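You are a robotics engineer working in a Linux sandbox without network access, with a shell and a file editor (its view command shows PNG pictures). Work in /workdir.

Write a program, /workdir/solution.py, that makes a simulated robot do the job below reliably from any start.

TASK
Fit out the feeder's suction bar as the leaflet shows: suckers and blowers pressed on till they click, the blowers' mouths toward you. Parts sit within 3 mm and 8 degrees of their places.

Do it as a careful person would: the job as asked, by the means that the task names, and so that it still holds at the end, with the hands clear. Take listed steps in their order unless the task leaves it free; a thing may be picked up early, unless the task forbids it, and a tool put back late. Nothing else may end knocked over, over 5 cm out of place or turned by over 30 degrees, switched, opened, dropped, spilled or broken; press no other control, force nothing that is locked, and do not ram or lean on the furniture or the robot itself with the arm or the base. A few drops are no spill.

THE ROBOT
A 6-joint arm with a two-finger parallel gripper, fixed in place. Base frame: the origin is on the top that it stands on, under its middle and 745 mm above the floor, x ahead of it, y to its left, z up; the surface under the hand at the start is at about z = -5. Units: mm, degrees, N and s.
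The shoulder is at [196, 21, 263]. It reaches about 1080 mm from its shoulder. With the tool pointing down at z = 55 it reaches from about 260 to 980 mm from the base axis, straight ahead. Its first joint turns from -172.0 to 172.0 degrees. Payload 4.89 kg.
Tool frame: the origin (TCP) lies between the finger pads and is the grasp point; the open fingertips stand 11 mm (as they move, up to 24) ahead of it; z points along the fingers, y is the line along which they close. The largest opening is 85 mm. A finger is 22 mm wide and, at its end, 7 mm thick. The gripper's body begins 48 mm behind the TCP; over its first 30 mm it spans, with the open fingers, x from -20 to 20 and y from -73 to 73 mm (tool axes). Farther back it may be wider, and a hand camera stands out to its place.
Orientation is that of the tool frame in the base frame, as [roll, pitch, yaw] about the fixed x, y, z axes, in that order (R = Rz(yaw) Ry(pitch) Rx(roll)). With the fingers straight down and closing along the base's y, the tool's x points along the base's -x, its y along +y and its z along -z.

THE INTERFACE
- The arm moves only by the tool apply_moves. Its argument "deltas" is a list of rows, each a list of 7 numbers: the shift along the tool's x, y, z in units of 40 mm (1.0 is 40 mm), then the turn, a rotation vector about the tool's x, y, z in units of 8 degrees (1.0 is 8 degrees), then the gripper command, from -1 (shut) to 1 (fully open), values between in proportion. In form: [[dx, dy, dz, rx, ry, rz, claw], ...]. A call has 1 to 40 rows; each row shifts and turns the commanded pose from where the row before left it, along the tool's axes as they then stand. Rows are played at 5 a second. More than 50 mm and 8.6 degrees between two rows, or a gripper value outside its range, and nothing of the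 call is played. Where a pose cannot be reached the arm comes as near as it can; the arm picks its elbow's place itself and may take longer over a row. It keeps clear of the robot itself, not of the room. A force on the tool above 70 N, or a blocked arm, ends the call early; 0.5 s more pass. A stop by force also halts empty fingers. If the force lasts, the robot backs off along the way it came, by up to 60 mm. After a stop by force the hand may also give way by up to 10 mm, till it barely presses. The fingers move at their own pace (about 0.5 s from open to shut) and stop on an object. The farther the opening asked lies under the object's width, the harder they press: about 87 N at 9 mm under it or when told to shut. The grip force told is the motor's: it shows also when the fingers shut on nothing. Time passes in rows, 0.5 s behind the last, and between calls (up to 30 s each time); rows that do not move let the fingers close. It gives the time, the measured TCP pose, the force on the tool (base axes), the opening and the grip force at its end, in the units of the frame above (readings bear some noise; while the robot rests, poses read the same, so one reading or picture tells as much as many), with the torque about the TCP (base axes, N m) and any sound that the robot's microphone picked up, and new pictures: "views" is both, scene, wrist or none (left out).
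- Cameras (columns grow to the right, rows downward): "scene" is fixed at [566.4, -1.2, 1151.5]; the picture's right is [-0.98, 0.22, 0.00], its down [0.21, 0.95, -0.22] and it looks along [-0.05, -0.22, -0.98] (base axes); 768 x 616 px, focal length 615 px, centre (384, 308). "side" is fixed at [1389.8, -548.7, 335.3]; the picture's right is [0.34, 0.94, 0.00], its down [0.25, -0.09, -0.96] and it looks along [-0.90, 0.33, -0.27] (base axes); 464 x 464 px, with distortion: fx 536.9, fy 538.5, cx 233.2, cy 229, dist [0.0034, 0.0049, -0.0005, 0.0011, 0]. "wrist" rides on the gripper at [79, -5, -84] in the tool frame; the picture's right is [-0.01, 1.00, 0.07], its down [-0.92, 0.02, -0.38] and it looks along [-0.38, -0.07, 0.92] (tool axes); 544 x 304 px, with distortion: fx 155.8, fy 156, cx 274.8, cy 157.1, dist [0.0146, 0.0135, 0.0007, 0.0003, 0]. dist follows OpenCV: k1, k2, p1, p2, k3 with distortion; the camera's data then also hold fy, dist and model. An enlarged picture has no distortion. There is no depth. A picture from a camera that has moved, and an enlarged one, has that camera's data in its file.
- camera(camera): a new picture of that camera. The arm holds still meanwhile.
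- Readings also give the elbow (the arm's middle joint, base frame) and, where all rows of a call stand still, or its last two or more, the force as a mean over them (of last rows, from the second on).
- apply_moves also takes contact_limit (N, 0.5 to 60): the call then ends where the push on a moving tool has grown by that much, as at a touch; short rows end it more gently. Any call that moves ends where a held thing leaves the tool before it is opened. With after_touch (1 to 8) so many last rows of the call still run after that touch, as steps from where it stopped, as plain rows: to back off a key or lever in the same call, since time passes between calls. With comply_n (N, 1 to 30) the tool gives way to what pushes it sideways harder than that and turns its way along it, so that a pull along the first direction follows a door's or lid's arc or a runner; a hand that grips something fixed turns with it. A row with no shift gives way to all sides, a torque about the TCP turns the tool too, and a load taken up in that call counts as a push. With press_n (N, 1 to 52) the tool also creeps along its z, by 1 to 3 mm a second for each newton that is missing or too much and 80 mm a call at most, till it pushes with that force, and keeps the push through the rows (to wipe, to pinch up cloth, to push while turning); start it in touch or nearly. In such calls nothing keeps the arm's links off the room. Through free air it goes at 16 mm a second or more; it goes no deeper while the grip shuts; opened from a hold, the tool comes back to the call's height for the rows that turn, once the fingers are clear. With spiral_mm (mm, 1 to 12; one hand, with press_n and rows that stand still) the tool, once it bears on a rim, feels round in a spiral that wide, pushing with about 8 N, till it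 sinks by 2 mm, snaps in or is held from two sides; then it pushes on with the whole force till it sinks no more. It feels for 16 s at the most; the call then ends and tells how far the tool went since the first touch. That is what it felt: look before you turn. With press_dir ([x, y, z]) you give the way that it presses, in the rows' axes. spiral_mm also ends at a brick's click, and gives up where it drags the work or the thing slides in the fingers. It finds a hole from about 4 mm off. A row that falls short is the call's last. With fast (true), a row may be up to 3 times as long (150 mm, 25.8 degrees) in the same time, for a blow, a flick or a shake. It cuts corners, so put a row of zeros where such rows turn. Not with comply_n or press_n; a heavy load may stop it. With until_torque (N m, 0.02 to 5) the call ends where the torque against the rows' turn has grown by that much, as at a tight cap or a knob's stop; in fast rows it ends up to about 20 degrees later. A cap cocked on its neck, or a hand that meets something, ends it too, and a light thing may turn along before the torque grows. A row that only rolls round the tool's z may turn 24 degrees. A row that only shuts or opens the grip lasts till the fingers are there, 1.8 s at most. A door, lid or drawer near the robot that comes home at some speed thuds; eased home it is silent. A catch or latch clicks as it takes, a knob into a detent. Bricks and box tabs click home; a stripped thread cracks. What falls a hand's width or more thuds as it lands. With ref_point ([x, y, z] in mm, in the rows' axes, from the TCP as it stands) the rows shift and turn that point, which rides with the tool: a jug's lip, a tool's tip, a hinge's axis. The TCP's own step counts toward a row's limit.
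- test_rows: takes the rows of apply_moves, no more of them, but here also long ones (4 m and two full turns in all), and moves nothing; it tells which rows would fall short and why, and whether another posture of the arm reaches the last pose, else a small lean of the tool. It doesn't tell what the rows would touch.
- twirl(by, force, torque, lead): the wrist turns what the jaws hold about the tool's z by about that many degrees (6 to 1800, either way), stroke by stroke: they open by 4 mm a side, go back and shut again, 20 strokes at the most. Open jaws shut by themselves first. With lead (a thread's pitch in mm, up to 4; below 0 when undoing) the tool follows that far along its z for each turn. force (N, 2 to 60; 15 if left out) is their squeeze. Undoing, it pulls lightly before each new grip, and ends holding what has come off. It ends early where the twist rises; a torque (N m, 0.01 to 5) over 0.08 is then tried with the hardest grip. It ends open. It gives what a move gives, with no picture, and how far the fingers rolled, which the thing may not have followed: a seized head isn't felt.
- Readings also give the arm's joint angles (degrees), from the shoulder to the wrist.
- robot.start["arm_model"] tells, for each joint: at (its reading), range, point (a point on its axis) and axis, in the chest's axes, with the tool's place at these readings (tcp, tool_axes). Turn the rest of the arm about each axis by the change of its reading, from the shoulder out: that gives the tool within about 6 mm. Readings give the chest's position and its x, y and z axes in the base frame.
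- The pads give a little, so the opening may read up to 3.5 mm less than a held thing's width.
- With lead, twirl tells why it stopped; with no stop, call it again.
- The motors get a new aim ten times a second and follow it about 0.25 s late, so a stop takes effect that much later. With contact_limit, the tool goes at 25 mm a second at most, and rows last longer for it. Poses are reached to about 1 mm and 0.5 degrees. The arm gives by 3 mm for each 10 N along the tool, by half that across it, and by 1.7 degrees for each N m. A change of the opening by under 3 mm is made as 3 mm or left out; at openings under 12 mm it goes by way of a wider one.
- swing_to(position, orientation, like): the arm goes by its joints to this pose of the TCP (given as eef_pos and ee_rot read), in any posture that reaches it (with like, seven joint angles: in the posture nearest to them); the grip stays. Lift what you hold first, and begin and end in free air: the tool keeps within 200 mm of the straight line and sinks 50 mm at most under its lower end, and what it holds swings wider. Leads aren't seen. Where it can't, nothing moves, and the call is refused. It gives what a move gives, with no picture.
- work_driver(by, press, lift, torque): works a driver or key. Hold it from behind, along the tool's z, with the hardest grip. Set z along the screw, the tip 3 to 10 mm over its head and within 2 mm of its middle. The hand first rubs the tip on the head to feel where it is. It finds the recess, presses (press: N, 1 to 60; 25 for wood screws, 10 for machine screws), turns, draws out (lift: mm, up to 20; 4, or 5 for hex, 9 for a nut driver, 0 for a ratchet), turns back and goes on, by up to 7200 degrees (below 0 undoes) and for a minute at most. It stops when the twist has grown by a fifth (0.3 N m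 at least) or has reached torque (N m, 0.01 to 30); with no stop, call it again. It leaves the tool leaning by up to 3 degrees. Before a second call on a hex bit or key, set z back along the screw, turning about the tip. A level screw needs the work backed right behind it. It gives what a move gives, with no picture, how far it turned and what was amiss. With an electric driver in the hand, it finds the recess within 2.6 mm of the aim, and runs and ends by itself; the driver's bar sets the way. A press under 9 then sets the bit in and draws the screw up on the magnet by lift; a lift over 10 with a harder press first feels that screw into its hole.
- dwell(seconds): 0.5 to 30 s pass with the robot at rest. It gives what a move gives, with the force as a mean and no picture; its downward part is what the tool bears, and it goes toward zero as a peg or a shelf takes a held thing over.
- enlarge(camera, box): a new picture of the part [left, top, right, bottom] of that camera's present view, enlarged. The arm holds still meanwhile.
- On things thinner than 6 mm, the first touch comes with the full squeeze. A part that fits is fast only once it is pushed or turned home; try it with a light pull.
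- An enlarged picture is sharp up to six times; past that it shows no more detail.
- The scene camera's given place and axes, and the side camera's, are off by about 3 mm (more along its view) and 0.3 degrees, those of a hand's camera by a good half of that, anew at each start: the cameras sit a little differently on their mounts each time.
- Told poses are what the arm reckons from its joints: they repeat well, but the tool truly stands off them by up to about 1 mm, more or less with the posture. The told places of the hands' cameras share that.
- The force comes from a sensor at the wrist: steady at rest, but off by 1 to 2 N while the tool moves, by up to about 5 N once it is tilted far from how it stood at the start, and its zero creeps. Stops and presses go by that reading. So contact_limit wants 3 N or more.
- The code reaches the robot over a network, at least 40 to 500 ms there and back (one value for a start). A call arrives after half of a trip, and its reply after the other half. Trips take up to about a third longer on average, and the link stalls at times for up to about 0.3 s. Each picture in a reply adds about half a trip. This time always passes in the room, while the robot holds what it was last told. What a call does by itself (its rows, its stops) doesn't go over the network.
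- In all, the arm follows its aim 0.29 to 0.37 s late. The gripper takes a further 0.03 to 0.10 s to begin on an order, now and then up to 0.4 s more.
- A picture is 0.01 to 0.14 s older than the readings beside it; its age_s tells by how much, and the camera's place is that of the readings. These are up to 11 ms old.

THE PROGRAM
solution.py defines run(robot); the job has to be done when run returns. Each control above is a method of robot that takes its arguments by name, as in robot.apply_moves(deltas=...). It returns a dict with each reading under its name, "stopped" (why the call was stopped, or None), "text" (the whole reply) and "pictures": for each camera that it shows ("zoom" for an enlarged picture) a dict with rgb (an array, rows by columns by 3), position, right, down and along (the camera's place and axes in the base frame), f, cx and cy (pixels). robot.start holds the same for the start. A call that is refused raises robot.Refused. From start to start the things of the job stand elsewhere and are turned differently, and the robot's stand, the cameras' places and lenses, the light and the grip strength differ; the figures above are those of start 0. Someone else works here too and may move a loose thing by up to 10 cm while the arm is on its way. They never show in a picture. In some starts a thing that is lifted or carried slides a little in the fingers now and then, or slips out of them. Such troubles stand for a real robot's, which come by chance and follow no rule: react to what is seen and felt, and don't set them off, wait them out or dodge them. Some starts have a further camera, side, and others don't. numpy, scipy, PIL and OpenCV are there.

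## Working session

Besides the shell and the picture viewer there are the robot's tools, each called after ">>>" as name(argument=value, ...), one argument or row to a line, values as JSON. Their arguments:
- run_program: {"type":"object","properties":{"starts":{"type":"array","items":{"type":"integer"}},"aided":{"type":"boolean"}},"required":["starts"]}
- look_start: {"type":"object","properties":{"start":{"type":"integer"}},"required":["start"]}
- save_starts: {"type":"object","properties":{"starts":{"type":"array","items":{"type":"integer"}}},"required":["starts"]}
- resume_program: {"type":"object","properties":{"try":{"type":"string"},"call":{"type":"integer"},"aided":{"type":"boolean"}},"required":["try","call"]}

Start 0 reads:
t: 0.0
eef_pos: [274.1, -504.4, 303.0]
ee_rot: [-180.0, 0.0, 180.0]
wrist_force: [0.0, 0.0, 0.0]
moment: [0.0, 0.0, 0.0]
opening: 85.2
gripper_force: 0.1
joint angles: [-81.2, 8.7, 0.0, 101.9, 110.6, 90.0, -81.2]
elbow: [77.0, -63.2, 683.0]
chest position: [0.0, 0.2, 262.7]
chest axes: [[1.0, 0.0003, 0.0], [-0.0003, 1.0, 0.0], [0.0, 0.0, 1.0]]
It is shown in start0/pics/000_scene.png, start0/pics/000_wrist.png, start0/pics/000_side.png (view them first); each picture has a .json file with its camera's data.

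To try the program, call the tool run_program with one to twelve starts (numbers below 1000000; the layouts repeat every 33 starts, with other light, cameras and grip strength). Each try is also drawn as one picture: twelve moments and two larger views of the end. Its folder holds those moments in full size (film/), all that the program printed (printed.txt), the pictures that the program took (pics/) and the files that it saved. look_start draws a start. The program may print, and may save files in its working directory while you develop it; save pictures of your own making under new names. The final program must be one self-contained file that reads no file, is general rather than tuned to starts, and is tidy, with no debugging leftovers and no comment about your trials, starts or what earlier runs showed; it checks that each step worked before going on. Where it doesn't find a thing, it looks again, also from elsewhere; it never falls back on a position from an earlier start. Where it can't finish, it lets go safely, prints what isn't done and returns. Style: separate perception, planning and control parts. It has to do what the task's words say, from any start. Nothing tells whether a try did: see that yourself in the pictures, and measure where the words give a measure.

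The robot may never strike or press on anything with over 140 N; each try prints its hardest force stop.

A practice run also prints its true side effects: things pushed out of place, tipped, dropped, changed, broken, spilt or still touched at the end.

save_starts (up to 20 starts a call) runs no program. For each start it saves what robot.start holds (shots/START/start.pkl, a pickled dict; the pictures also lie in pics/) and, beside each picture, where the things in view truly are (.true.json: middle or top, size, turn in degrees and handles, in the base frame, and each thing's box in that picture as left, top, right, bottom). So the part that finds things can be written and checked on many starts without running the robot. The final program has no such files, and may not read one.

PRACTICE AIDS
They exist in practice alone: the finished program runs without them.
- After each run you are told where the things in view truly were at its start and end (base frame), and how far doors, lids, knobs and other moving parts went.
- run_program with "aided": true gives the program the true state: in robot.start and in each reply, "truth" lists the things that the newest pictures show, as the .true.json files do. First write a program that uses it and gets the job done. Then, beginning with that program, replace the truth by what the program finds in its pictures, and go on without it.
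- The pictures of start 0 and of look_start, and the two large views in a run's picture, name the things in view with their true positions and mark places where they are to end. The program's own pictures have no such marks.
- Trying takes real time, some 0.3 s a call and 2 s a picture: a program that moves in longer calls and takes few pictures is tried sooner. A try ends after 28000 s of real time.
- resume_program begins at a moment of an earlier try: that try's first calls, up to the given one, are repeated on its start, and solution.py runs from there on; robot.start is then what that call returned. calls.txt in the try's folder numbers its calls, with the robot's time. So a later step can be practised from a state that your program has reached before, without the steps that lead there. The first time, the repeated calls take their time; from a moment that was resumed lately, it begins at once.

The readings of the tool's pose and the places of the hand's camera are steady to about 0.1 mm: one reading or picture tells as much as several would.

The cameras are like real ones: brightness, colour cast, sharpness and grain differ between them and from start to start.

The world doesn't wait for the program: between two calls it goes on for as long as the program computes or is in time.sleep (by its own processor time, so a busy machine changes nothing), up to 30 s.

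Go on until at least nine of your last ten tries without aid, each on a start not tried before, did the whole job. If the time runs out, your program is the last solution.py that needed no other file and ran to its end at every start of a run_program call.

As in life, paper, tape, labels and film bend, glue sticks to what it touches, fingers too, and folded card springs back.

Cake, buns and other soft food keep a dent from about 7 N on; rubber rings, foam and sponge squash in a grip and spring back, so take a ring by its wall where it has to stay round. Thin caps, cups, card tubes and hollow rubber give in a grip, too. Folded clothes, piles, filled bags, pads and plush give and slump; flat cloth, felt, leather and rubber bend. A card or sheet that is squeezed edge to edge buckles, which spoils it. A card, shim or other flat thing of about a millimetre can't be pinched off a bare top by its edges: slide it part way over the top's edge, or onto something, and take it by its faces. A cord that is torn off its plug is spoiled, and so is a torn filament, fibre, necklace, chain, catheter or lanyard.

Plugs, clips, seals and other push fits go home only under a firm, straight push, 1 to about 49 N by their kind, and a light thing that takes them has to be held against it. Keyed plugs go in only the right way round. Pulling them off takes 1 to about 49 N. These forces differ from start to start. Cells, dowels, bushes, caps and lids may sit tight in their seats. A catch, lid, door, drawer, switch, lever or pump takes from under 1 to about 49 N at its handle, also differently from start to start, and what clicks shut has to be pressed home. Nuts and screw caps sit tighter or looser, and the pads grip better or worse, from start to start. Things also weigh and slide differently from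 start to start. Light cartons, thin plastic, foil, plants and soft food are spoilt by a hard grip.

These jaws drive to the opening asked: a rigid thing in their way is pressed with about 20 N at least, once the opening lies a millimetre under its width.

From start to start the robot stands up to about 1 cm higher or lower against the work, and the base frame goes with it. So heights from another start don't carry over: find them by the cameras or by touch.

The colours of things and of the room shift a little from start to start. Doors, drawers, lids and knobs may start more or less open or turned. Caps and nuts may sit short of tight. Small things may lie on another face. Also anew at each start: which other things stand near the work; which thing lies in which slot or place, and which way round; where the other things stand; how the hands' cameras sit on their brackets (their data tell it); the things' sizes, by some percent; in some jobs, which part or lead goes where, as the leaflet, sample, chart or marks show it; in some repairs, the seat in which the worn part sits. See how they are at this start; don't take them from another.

```bash
cd /workdir && ls -laR . | head -50 && cat start0/pics/*.json; nproc; free -g; python3 -c "import cv2, scipy, numpy; print(cv2.__version__, scipy.__version__, numpy.__version__)"
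```

```text
.:
total 16
drwxr-xr-x  4 agent agent 4096 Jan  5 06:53 .
drwxr-xr-x 22 root  root  4096 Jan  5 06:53 ..
drwxr-xr-x  2 agent agent 4096 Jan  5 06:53 pics
drwxr-xr-x  3 agent agent 4096 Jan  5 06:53 start0

./pics:
total 8
drwxr-xr-x 2 agent agent 4096 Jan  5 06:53 .
drwxr-xr-x 4 agent agent 4096 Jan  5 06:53 ..

./start0:
total 12
drwxr-xr-x 3 agent agent 4096 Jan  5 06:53 .
drwxr-xr-x 4 agent agent 4096 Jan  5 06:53 ..
drwxr-xr-x 2 agent agent 4096 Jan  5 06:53 pics

./start0/pics:
total 1148
drwxr-xr-x 2 agent agent   4096 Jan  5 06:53 .
drwxr-xr-x 3 agent agent   4096 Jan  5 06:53 ..
-rw-r--r-- 1 agent agent    194 Jan  1  1970 000_scene.json
-rw-r--r-- 1 agent agent 566317 Jan  1  1970 000_scene.png
-rw-r--r-- 1 agent agent    272 Jan  1  1970 000_side.json
-rw-r--r-- 1 agent agent 348371 Jan  1  1970 000_side.png
-rw-r--r-- 1 agent agent    273 Jan  1  1970 000_wrist.json
-rw-r--r-- 1 agent agent 231197 Jan  1  1970 000_wrist.png
{"position": [566.4, -1.2, 1151.5], "right": [-0.9755, 0.2201, 0.0], "down": [0.2146, 0.9513, -0.2213], "along": [-0.0487, -0.2159, -0.9752], "f": 614.9, "cx": 384.0, "cy": 308.0, "age_s": 0.04}{"position": [1389.8, -548.7, 335.3], "right": [0.3442, 0.9389, 0.0], "down": [0.253, -0.0927, -0.963], "along": [-0.9042, 0.3315, -0.2694], "f": 536.9, "cx": 233.2, "cy": 229.0, "fy": 538.5, "dist": [0.0034, 0.0049, -0.0005, 0.0011, 0], "model": "radial", "age_s": 0.021}{"position": [195.0, -508.8, 387.0], "right": [0.0058, 0.9973, -0.073], "down": [0.9225, 0.0228, 0.3853], "along": [0.3859, -0.0697, -0.9199], "f": 155.8, "cx": 274.8, "cy": 157.1, "fy": 156.0, "dist": [0.0146, 0.0135, 0.0007, 0.0003, 0], "model": "radial", "age_s": 0.034}2
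               total        used        free      shared  buff/cache   available
Mem:               3           0           3           0           0           3
Swap:              0           0           0
4.12.0 1.16.1 2.3.5
```

View /workdir/start0/pics/000_scene.png

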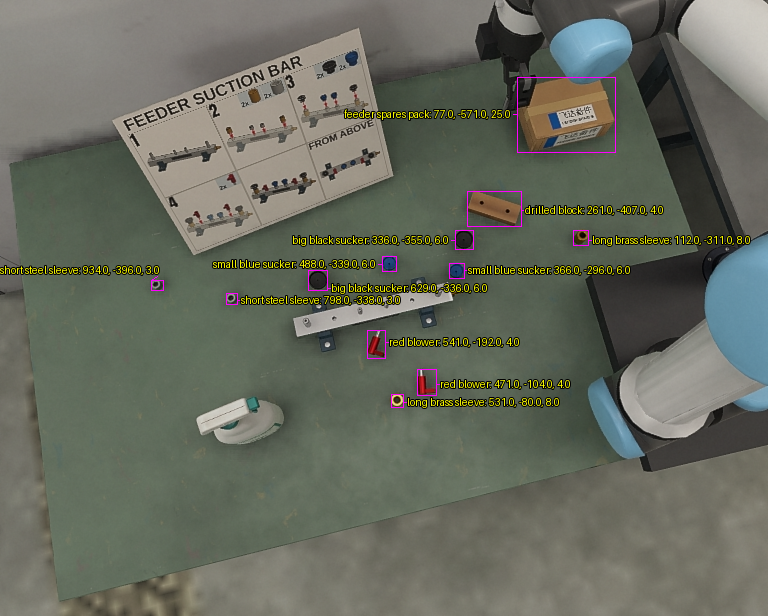

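View /workdir/start0/pics/000_wrist.png

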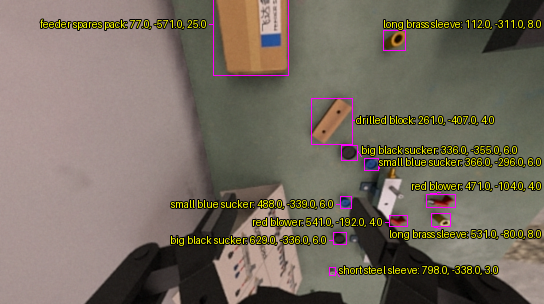

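View /workdir/start0/pics/000_side.png

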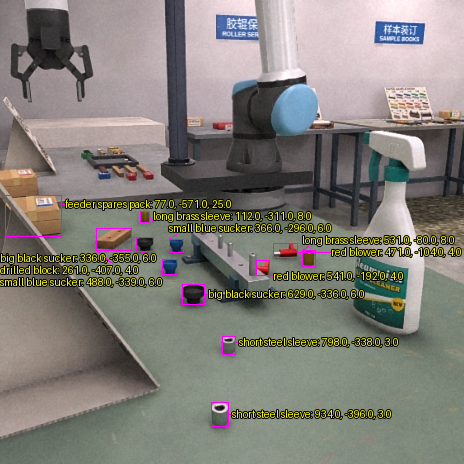

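>>> save_starts(
  starts=[0,1,2,3,4,5,6,7,8,9,10,11,12,13,14,15,16,17,18,19],
)

```text
shots/0: start.pkl, pics/000_scene.true.json, pics/000_wrist.true.json, pics/000_side.true.json
shots/1: start.pkl, pics/000_scene.true.json, pics/000_wrist.true.json, pics/000_side.true.json
shots/2: start.pkl, pics/000_scene.true.json, pics/000_wrist.true.json, pics/000_side.true.json
shots/3: start.pkl, pics/000_scene.true.json, pics/000_wrist.true.json, pics/000_side.true.json
shots/4: start.pkl, 
shots/5: start.pkl, pics/000_scene.true.json, pics/000_wrist.true.json, pics/000_side.true.json
shots/6: start.pkl, pics/000_scene.true.json, pics/000_wrist.true.json, pics/000_side.true.json
shots/7: start.pkl, pics/000_scene.true.json, pics/000_wrist.true.json, pics/000_side.true.json
shots/8: start.pkl, pics/000_scene.true.json, pics/000_wrist.true.json, pics/000_side.true.json
shots/9: start.pkl, pics/000_scene.true.json, pics/000_wrist.true.json, pics/000_side.true.json
shots/10: start.pkl, pics/000_scene.true.json, pics/000_wrist.true.json, pics/000_side.true.json
shots/11: start.pkl, pics/000_scene.true.json, pics/000_wrist.true.json, pics/000_side.true.json
shots/12: start.pkl, pics/000_scene.true.json, pics/000_wrist.true.json, pics/000_side.true.json
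shots/13: start.pkl, pics/000_scene.true.json, pics/000_wrist.true.json, pics/000_side.true.json
shots/14: start.pkl, pics/000_scene.true.json, pics/000_wrist.true.json, pics/000_side.true.json
shots/15: start.pkl, pics/000_scene.true.json, pics/000_wrist.true.json, pics/000_side.true.json
shots/16: start.pkl, pics/000_scene.true.json, pics/000_wrist.true.json, pics/000_side.true.json
shots/17: start.pkl, pics/000_scene.true.json, pics/000_wrist.true.json, pics/000_side.true.json
shots/18: start.pkl, pics/000_scene.true.json, pics/000_wrist.true.json, pics/000_side.true.json
shots/19: start.pkl, pics/000_scene.true.json, pics/000_wrist.true.json, pics/000_side.true.json
```

```bash
cd /workdir && cat > solution.py <<'EOF'
def run(robot):
    print({k:v for k,v in robot.start.items() if k!='pictures'})
    for box in ([100,20,400,260],[120,100,260,212],[200,60,340,172],[270,30,410,142],[150,150,290,262],[270,110,410,222],[285,250,465,394],[350,310,470,406]):
        r=robot.enlarge(camera='scene',box=box)
        z=r['pictures']['zoom']
        print({k:(v if k!='rgb' else v.shape) for k,v in z.items()}, r.keys())
    for box in ([90,190,330,330],[180,210,290,320],[120,220,220,320]):
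        r=robot.enlarge(camera='side',box=box)
    r=robot.enlarge(camera='wrist',box=[300,90,460,250])
    z=r['pictures']['zoom']
    print({k:(v if k!='rgb' else v.shape) for k,v in z.items()}, r['text'])
EOF
```

```text
(no output)
```

>>> run_program(
  starts=[0],
  aided=true,
)

```text
start 0: the program ran to its end; ended at 1 s after 12 calls; force stops 0; side effects: none; picture: runs/002_start0/film.png
truly, at the start (base frame, mm): long brass sleeve middle [531.0, -80.0, 8.0], turned -132.0 degrees; short steel sleeve middle [798.0, -338.0, 3.0], turned -162.0 degrees; long brass sleeve middle [112.0, -311.0, 8.0], turned 65.0 degrees; short steel sleeve middle [934.0, -396.0, 3.0], turned -165.0 degrees; big black sucker middle [629.0, -336.0, 6.0], turned -65.0 degrees; small blue sucker middle [488.0, -339.0, 6.0], turned 119.0 degrees; red blower middle [541.0, -192.0, 4.0], turned -31.0 degrees; big black sucker middle [336.0, -355.0, 6.0], turned 108.0 degrees; small blue sucker middle [366.0, -296.0, 6.0], turned -114.0 degrees; red blower middle [471.0, -104.0, 4.0], turned -9.0 degrees; drilled block middle [261.0, -407.0, 4.0], turned 148.0 degrees; feeder spares pack middle [77.0, -571.0, 25.0], turned -179.0 degrees
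truly, at the end (base frame, mm): long brass sleeve middle [531.0, -80.0, 8.0], turned -132.0 degrees; short steel sleeve middle [798.0, -338.0, 3.0], turned -162.0 degrees; long brass sleeve middle [112.0, -311.0, 8.0], turned 65.0 degrees; short steel sleeve middle [934.0, -396.0, 3.0], turned -165.0 degrees; big black sucker middle [629.0, -336.0, 6.0], turned -65.0 degrees; small blue sucker middle [488.0, -339.0, 6.0], turned 119.0 degrees; red blower middle [541.0, -192.0, 4.0], turned -31.0 degrees; big black sucker middle [336.0, -355.0, 6.0], turned 108.0 degrees; small blue sucker middle [366.0, -296.0, 6.0], turned -114.0 degrees; red blower middle [471.0, -104.0, 4.0], turned -9.0 degrees; drilled block middle [261.0, -407.0, 4.0], turned 148.0 degrees; feeder spares pack middle [77.0, -571.0, 25.0], turned -179.0 degrees
 f, cx and cy of its own', 'truth', 'pictures'])
{'position': array([ 566.4,   -1.2, 1151.5]), 'right': array([-0.9755,  0.2201,  0.    ]), 'down': array([ 0.2146,  0.9513, -0.2213]), 'along': array([-0.0487, -0.2159, -0.9752]), 'f': 3373.1, 'cx': 1009.4, 'cy': 1361.3, 'age_s': 0.035, 'rgb': (616, 768, 3)} dict_keys(['stopped', 'text', '5.49 times; it has an f, cx and cy of its own', 'truth', 'pictures'])
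{'position': array([ 566.4,   -1.2, 1151.5]), 'right': array([-0.9755,  0.2201,  0.    ]), 'down': array([ 0.2146,  0.9513, -0.2213]), 'along': array([-0.0487, -0.2159, -0.9752]), 'f': 3373.1, 'cx': 625.4, 'cy': 1525.8, 'age_s': 0.025, 'rgb': (616, 768, 3)} dict_keys(['stopped', 'text', '5.49 times; it has an f, cx and cy of its own', 'truth', 'pictures'])
{'position': array([ 566.4,   -1.2, 1151.5]), 'right': array([-0.9755,  0.2201,  0.    ]), 'down': array([ 0.2146,  0.9513, -0.2213]), 'along': array([-0.0487, -0.2159, -0.9752]), 'f': 3373.1, 'cx': 1283.7, 'cy': 867.5, 'age_s': 0.025, 'rgb': (616, 768, 3)} dict_keys(['stopped', 'text', '5.49 times; it has an f, cx and cy of its own', 'truth', 'pictures'])
{'position': array([ 566.4,   -1.2, 1151.5]), 'right': array([-0.9755,  0.2201,  0.    ]), 'down': array([ 0.2146,  0.9513, -0.2213]), 'along': array([-0.0487, -0.2159, -0.9752]), 'f': 3373.1, 'cx': 625.4, 'cy': 1087.0, 'age_s': 0.048, 'rgb': (616, 768, 3)} dict_keys(['stopped', 'text', '5.49 times; it has an f, cx and cy of its own', 'truth', 'pictures'])
{'position': array([ 566.4,   -1.2, 1151.5]), 'right': array([-0.9755,  0.2201,  0.    ]), 'down': array([ 0.2146,  0.9513, -0.2213]), 'along': array([-0.0487, -0.2159, -0.9752]), 'f': 2623.5, 'cx': 422.4, 'cy': 248.3, 'age_s': 0.037, 'rgb': (616, 768, 3)} dict_keys(['stopped', 'text', '4.27 times; it has an f, cx and cy of its own', 'truth', 'pictures'])
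{'position': array([ 566.4,   -1.2, 1151.5]), 'right': array([-0.9755,  0.2201,  0.    ]), 'down': array([ 0.2146,  0.9513, -0.2213]), 'along': array([-0.0487, -0.2159, -0.9752]), 'f': 3935.3, 'cx': 217.6, 'cy': -12.0, 'age_s': 0.027, 'rgb': (616, 768, 3)} dict_keys(['stopped', 'text', '6.40 times; it has an f, cx and cy of its own', 'truth', 'pictures'])
{'position': array([ 194.8, -508.8,  387. ]), 'right': array([ 0.0061,  0.9973, -0.0731]), 'down': array([0.9225, 0.0226, 0.3853]), 'along': array([ 0.3859, -0.0698, -0.9198]), 'f': 301.4, 'cx': 76.0, 'cy': 129.1, 'age_s': 0.027, 'rgb': (307, 544, 3)} 1.93 times; it has an f, cx and cy of its own
```

```bash
cd /workdir && ls -R runs shots/0 shots/4 | head -80; head -c 9000 runs/002_start0/printed.txt; cat shots/0/pics/000_scene.true.json
```

```text
runs:
002_start0

runs/002_start0:
calls.txt
film
film.png
pics
printed.txt
solution.py

runs/002_start0/film:
00_0s.png
01_0s.png
02_0s.png
03_0s.png
04_0s.png
05_0s.png
06_1s.png
07_1s.png
08_1s.png
09_1s.png
10_1s.png
11_1s.png

runs/002_start0/pics:
000_scene.json
000_scene.png
000_side.json
000_side.png
000_wrist.json
000_wrist.png
001_zoom.json
001_zoom.png
002_zoom.json
002_zoom.png
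003_zoom.json
003_zoom.png
004_zoom.json
004_zoom.png
005_zoom.json
005_zoom.png
006_zoom.json
006_zoom.png
007_zoom.json
007_zoom.png
008_zoom.json
008_zoom.png
009_zoom.json
009_zoom.png
010_zoom.json
010_zoom.png
011_zoom.json
011_zoom.png
012_zoom.json
012_zoom.png

shots/0:
pics
start.pkl

shots/0/pics:
000_scene.json
000_scene.png
000_scene.true.json
000_side.json
000_side.png
000_side.true.json
000_wrist.json
000_wrist.png
000_wrist.true.json

shots/4:
pics
start.pkl

shots/4/pics:
000_scene.json
000_scene.png
000_side.json
{'stopped': None, 'text': 't: 0.0\neef_pos: [274.1, -504.4, 303.0]\nee_rot: [-180.0, 0.0, 180.0]\nwrist_force: [0.0, 0.0, 0.0]\nmoment: [0.0, 0.0, 0.0]\nopening: 85.2\ngripper_force: 0.1\njoint angles: [-81.2, 8.7, 0.0, 101.9, 110.6, 90.0, -81.2]\nelbow: [77.0, -63.2, 683.0]\nchest position: [0.0, 0.2, 262.7]\nchest axes: [[1.0, 0.0003, 0.0], [-0.0003, 1.0, 0.0], [0.0, 0.0, 1.0]]', 't': 0.0, 'eef_pos': [274.1, -504.4, 303.0], 'ee_rot': [-180.0, 0.0, 180.0], 'wrist_force': [0.0, 0.0, 0.0], 'moment': [0.0, 0.0, 0.0], 'opening': 85.2, 'gripper_force': 0.1, 'joint angles': [-81.2, 8.7, 0.0, 101.9, 110.6, 90.0, -81.2], 'elbow': [77.0, -63.2, 683.0], 'chest position': [0.0, 0.2, 262.7], 'chest axes': [[1.0, 0.0003, 0.0], [-0.0003, 1.0, 0.0], [0.0, 0.0, 1.0]], 'truth': [{'name': 'long brass sleeve', 'centre': [531.0, -80.0, 8.0], 'size': [22.0, 22.0, 26.0], 'yaw': -132.0, 'tilt': 0, 'foot_top_z': [-5.0, 21.0]}, {'name': 'short steel sleeve', 'centre': [798.0, -338.0, 3.0], 'size': [18.0, 18.0, 16.0], 'yaw': -162.0, 'tilt': 0, 'foot_top_z': [-5.0, 11.0]}, {'name': 'long brass sleeve', 'centre': [112.0, -311.0, 8.0], 'size': [22.0, 22.0, 26.0], 'yaw': 65.0, 'tilt': 0, 'foot_top_z': [-5.0, 21.0]}, {'name': 'short steel sleeve', 'centre': [934.0, -396.0,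 3.0], 'size': [18.0, 18.0, 16.0], 'yaw': -165.0, 'tilt': 0, 'foot_top_z': [-5.0, 11.0]}, {'name': 'big black sucker', 'centre': [629.0, -336.0, 6.0], 'size': [35.0, 35.0, 22.0], 'yaw': -65.0, 'tilt': 0, 'foot_top_z': [-5.0, 17.0]}, {'name': 'small blue sucker', 'centre': [488.0, -339.0, 6.0], 'size': [28.0, 28.0, 22.0], 'yaw': 119.0, 'tilt': 0, 'foot_top_z': [-5.0, 17.0]}, {'name': 'red blower', 'centre': [541.0, -192.0, 4.0], 'size': [22.0, 32.0, 47.0], 'yaw': -31.0, 'tilt': 90, 'foot_top_z': [-9.0, 17.0]}, {'name': 'big black sucker', 'centre': [336.0, -355.0, 6.0], 'size': [35.0, 35.0, 22.0], 'yaw': 108.0, 'tilt': 0, 'foot_top_z': [-5.0, 17.0]}, {'name': 'small blue sucker', 'centre': [366.0, -296.0, 6.0], 'size': [28.0, 28.0, 22.0], 'yaw': -114.0, 'tilt': 0, 'foot_top_z': [-5.0, 17.0]}, {'name': 'red blower', 'centre': [471.0, -104.0, 4.0], 'size': [22.0, 32.0, 47.0], 'yaw': -9.0, 'tilt': 90, 'foot_top_z': [-9.0, 17.0]}, {'name': 'drilled block', 'centre': [261.0, -407.0, 4.0], 'size': [98.0, 39.0, 18.0], 'yaw': 148.0, 'tilt': 0, 'foot_top_z': [-5.0, 13.0]}, {'name': 'feeder spares pack', 'centre': [77.0, -571.0, 25.0], 'size': [161.0, 116.0, 60.0], 'yaw': -179.0, 'tilt': 0, 'foot_top_z': [-5.0, 55.0]}], 'arm_model': {'at': [-81.18, 8.72, 0.0, 101.92, 110.65, 90.0, -81.19], 'range': [[-170.0, 170.0], [-95.0, 112.0], [0.0, 0.0], [2.0, 164.0], [-66.0, 273.0], [-170.0, 170.0], [-175.0, 175.0]], 'point': [[60.0, 0.0, 0.0], [196.4, 21.2, 0.0], [196.4, 21.2, 0.0], [76.8, -62.6, 420.1], [133.0, -425.1, 282.0], [258.5, -405.6, 282.0], [273.9, -504.5, 182.0]], 'axis': [[0.0, 0.0, 1.0], [0.9882, 0.1533, 0.0], [0.0, 0.0, 0.0], [0.9882, 0.1533, 0.0], [-0.9882, -0.1533, 0.0], [-0.1533, 0.9882, -0.0001], [0.0001, -0.0001, -1.0]], 'slides': [False, False, False, False, False, False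, False], 'tcp': [273.9, -504.5, 39.9], 'tool_axes': [[-1.0, -0.0002, -0.0001], [-0.0002, 1.0, -0.0001], [0.0001, -0.0001, -1.0]]}}
{'position': array([ 566.4,   -1.2, 1151.5]), 'right': array([-0.9755,  0.2201,  0.    ]), 'down': array([ 0.2146,  0.9513, -0.2213]), 'along': array([-0.0487, -0.2159, -0.9752]), 'f': 1574.1, 'cx': 727.0, 'cy': 738.1, 'age_s': 0.033, 'rgb': (616, 768, 3)} dict_keys(['stopped', 'text', '2.56 times; it has an f, cx and cy of its own', 'truth', 'pictures'])
{'position': array([ 566.4,   -1.2, 1151.5]), 'right': array([-0.9755,  0.2201,  0.    ]), 'down': array([ 0.2146,  0.9513, -0.2213]), 'along': array([-0.0487, -0.2159, -0.9752]), 'f': 3373.1, 'cx': 1448.2, 'cy': 1141.8, 'age_s': 0.046, 'rgb': (616, 768, 3)} dict_keys(['stopped', 'text', '5.49 times; it has an f, cx and cy of its own', 'truth', 'pictures'])
{'position': array([ 566.4,   -1.2, 1151.5]), 'right': array([-0.9755,  0.2201,  0.    ]), 'down': array([ 0.2146,  0.9513, -0.2213]), 'along': array([-0.0487, -0.2159, -0.9752]), 'f': 3373.1, 'cx': 1009.4, 'cy': 1361.3, 'age_s': 0.035, 'rgb': (616, 768, 3)} dict_keys(['stopped', 'text', '5.49 times; it has an f, cx and cy of its own', 'truth', 'pictures'])
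{'position': array([ 566.4,   -1.2, 1151.5]), 'right': array([-0.9755,  0.2201,  0.    ]), 'down': array([ 0.2146,  0.9513, -0.2213]), 'along': array([-0.0487, -0.2159, -0.9752]), 'f': 3373.1, 'cx': 625.4, 'cy': 1525.8, 'age_s': 0.025, 'rgb': (616, 768, 3)} dict_keys(['stopped', 'text', '5.49 times; it has an f, cx and cy of its own', 'truth', 'pictures'])
{'position': array([ 566.4,   -1.2, 1151.5]), 'right': array([-0.9755,  0.2201,  0.    ]), 'down': array([ 0.2146,  0.9513, -0.2213]), 'along': array([-0.0487, -0.2159, -0.9752]), 'f': 3373.1, 'cx': 1283.7, 'cy': 867.5, 'age_s': 0.025, 'rgb': (616, 768, 3)} dict_keys(['stopped', 'text', '5.49 times; it has an f, cx and cy of its own', 'truth', 'pictures'])
{'position': array([ 566.4,   -1.2, 1151.5]), 'right': array([-0.9755,  0.2201,  0.    ]), 'down': array([ 0.2146,  0.9513, -0.2213]), 'along': array([-0.0487, -0.2159, -0.9752]), 'f': 3373.1, 'cx': 625.4, 'cy': 1087.0, 'age_s': 0.048, 'rgb': (616, 768, 3)} dict_keys(['stopped', 'text', '5.49 times; it has an f, cx and cy of its own', 'truth', 'pictures'])
{'position': array([ 566.4,   -1.2, 1151.5]), 'right': array([-0.9755,  0.2201,  0.    ]), 'down': array([ 0.2146,  0.9513, -0.2213]), 'along': array([-0.0487, -0.2159, -0.9752]), 'f': 2623.5, 'cx': 422.4, 'cy': 248.3, 'age_s': 0.037, 'rgb': (616, 768, 3)} dict_keys(['stopped', 'text', '4.27 times; it has an f, cx and cy of its own', 'truth', 'pictures'])
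{'position': array([ 566.4,   -1.2, 1151.5]), 'right': array([-0.9755,  0.2201,  0.    ]), 'down': array([ 0.2146,  0.9513, -0.2213]), 'along': array([-0.0487, -0.2159, -0.9752]), 'f': 3935.3, 'cx': 217.6, 'cy': -12.0, 'age_s': 0.027, 'rgb': (616, 768, 3)} dict_keys(['stopped', 'text', '6.40 times; it has an f, cx and cy of its own', 'truth', 'pictures'])
{'position': array([ 194.8, -508.8,  387. ]), 'right': array([ 0.0061,  0.9973, -0.0731]), 'down': array([0.9225, 0.0226, 0.3853]), 'along': array([ 0.3859, -0.0698, -0.9198]), 'f': 301.4, 'cx': 76.0, 'cy': 129.1, 'age_s': 0.027, 'rgb': (307, 544, 3)} 1.93 times; it has an f, cx and cy of its own
{"time_s": 0.0, "things": [{"name": "long brass sleeve", "centre": [531.0, -80.0, 8.0], "size": [22.0, 22.0, 26.0], "yaw": -132.0, "tilt": 0, "foot_top_z": [-5.0, 21.0], "box": [391, 394, 403, 407]}, {"name": "short steel sleeve", "centre": [798.0, -338.0, 3.0], "size": [18.0, 18.0, 16.0], "yaw": -162.0, "tilt": 0, "foot_top_z": [-5.0, 11.0], "box": [226, 293, 237, 304]}, {"name": "long brass sleeve", "centre": [112.0, -311.0, 8.0], "size": [22.0, 22.0, 26.0], "yaw": 65.0, "tilt": 0, "foot_top_z": [-5.0, 21.0], "box": [573, 230, 588, 245]}, {"name": "short steel sleeve", "centre": [934.0, -396.0, 3.0], "size": [18.0, 18.0, 16.0], "yaw": -165.0, "tilt": 0, "foot_top_z": [-5.0, 11.0], "box": [151, 280, 163, 290]}, {"name": "big black sucker", "centre": [629.0, -336.0, 6.0], "size": [35.0, 35.0, 22.0], "yaw": -65.0, "tilt": 0, "foot_top_z": [-5.0, 17.0], "box": [308, 270, 327, 290]}, {"name": "small blue sucker", "centre": [488.0, -339.0, 6.0], "size": [28.0, 28.0, 22.0], "yaw": 119.0, "tilt": 0, "foot_top_z": [-5.0, 17.0], "box": [382, 256, 396, 271]}, {"name": "red blower", "centre": [541.0, -192.0, 4.0], "size": [22.0, 32.0, 47.0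], "yaw": -31.0, "tilt": 90, "foot_top_z": [-9.0, 17.0], "box": [367, 330, 385, 358]}, {"name": "big black sucker", "centre": [336.0, -355.0, 6.0], "size": [35.0, 35.0, 22.0], "yaw": 108.0, "tilt": 0, "foot_top_z": [-5.0, 17.0], "box": [455, 230, 473, 249]}, {"name": "small blue sucker", "centre": [366.0, -296.0, 6.0], "size": [28.0, 28.0, 22.0], "yaw": -114.0, "tilt": 0, "foot_top_z": [-5.0, 17.0], "box": [449, 263, 464, 278]}, {"name": "red blower", "centre": [471.0, -104.0, 4.0], "size": [22.0, 32.0, 47.0], "yaw": -9.0, "tilt": 90, "foot_top_z": [-9.0, 17.0], "box": [417, 369, 436, 395]}, {"name": "drilled block", "centre": [261.0, -407.0, 4.0], "size": [98.0, 39.0, 18.0], "yaw": 148.0, "tilt": 0, "foot_top_z": [-5.0, 13.0], "box": [467, 191, 521, 226]}, {"name": "feeder spares pack", "centre": [77.0, -571.0, 25.0], "size": [161.0, 116.0, 60.0], "yaw": -179.0, "tilt": 0, "foot_top_z": [-5.0, 55.0], "box": [517, 77, 615, 152]}]}
```

View /workdir/runs/002_start0/film.png

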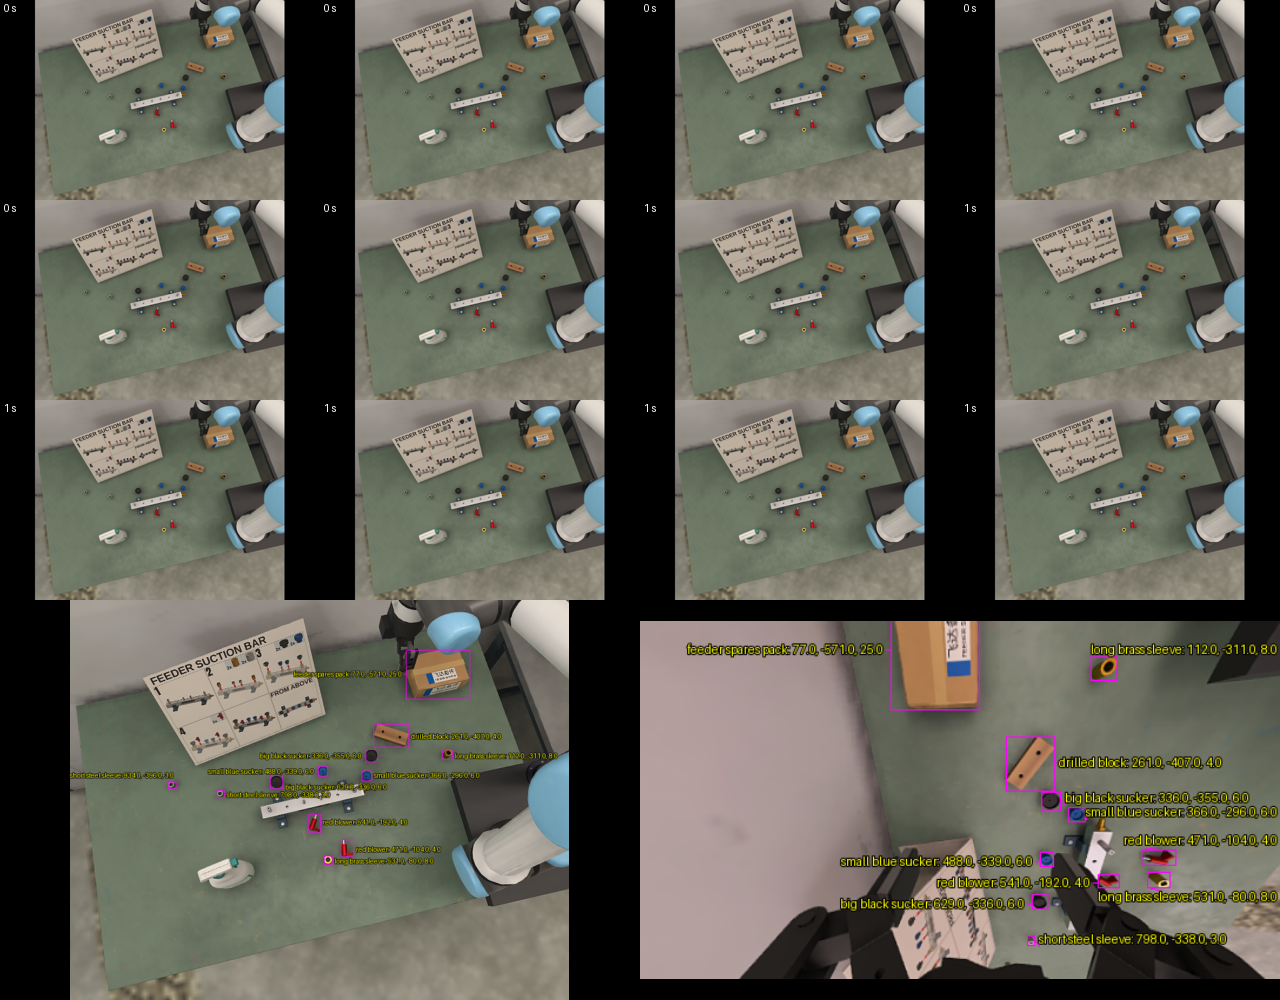

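View /workdir/runs/002_start0/pics/001_zoom.png

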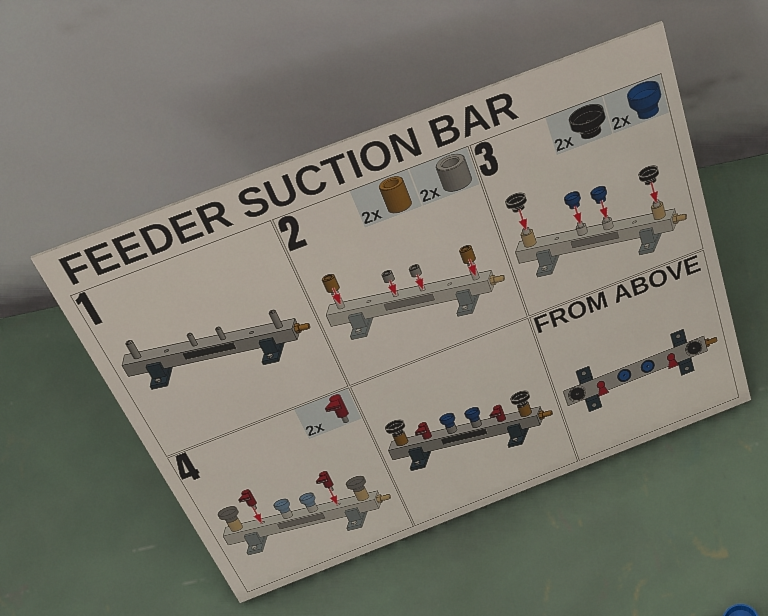

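```bash
cd /workdir && mkdir -p tools && cat > tools/mont.py <<'EOF'
import sys, cv2, numpy as np
def mont(ims, cols, w=None, labels=None):
    if w: ims=[cv2.resize(i,(w,int(i.shape[0]*w/i.shape[1])),interpolation=cv2.INTER_AREA if w<i.shape[1] else cv2.INTER_CUBIC) for i in ims]
    H=max(i.shape[0] for i in ims); W=max(i.shape[1] for i in ims)
    rows=(len(ims)+cols-1)//cols
    out=np.zeros((rows*H,cols*W,3),np.uint8)
    for k,i in enumerate(ims):
        if i.ndim==2: i=cv2.cvtColor(i,cv2.COLOR_GRAY2BGR)
        out[k//cols*H:k//cols*H+i.shape[0],k%cols*W:k%cols*W+i.shape[1]]=i
        if labels: cv2.putText(out,str(labels[k]),(k%cols*W+3,k//cols*H+14),0,0.5,(0,255,255),1)
    return out
if __name__=='__main__':
    out,cols,w=sys.argv[1],int(sys.argv[2]),int(sys.argv[3])
    fs=sys.argv[4:]
    cv2.imwrite(out,mont([cv2.imread(f) for f in fs],cols,w or None,['/'.join(f.split('/')[-3::2])[-28:-4] for f in fs]))
EOF
P=runs/002_start0/pics; python3 tools/mont.py /tmp/a.png 2 0 $P/003_zoom.png $P/004_zoom.png $P/005_zoom.png $P/006_zoom.png;  python3 tools/mont.py /tmp/b.png 2 768 $P/007_zoom.png $P/008_zoom.png $P/010_zoom.png $P/011_zoom.png
```

```text
(no output)
```

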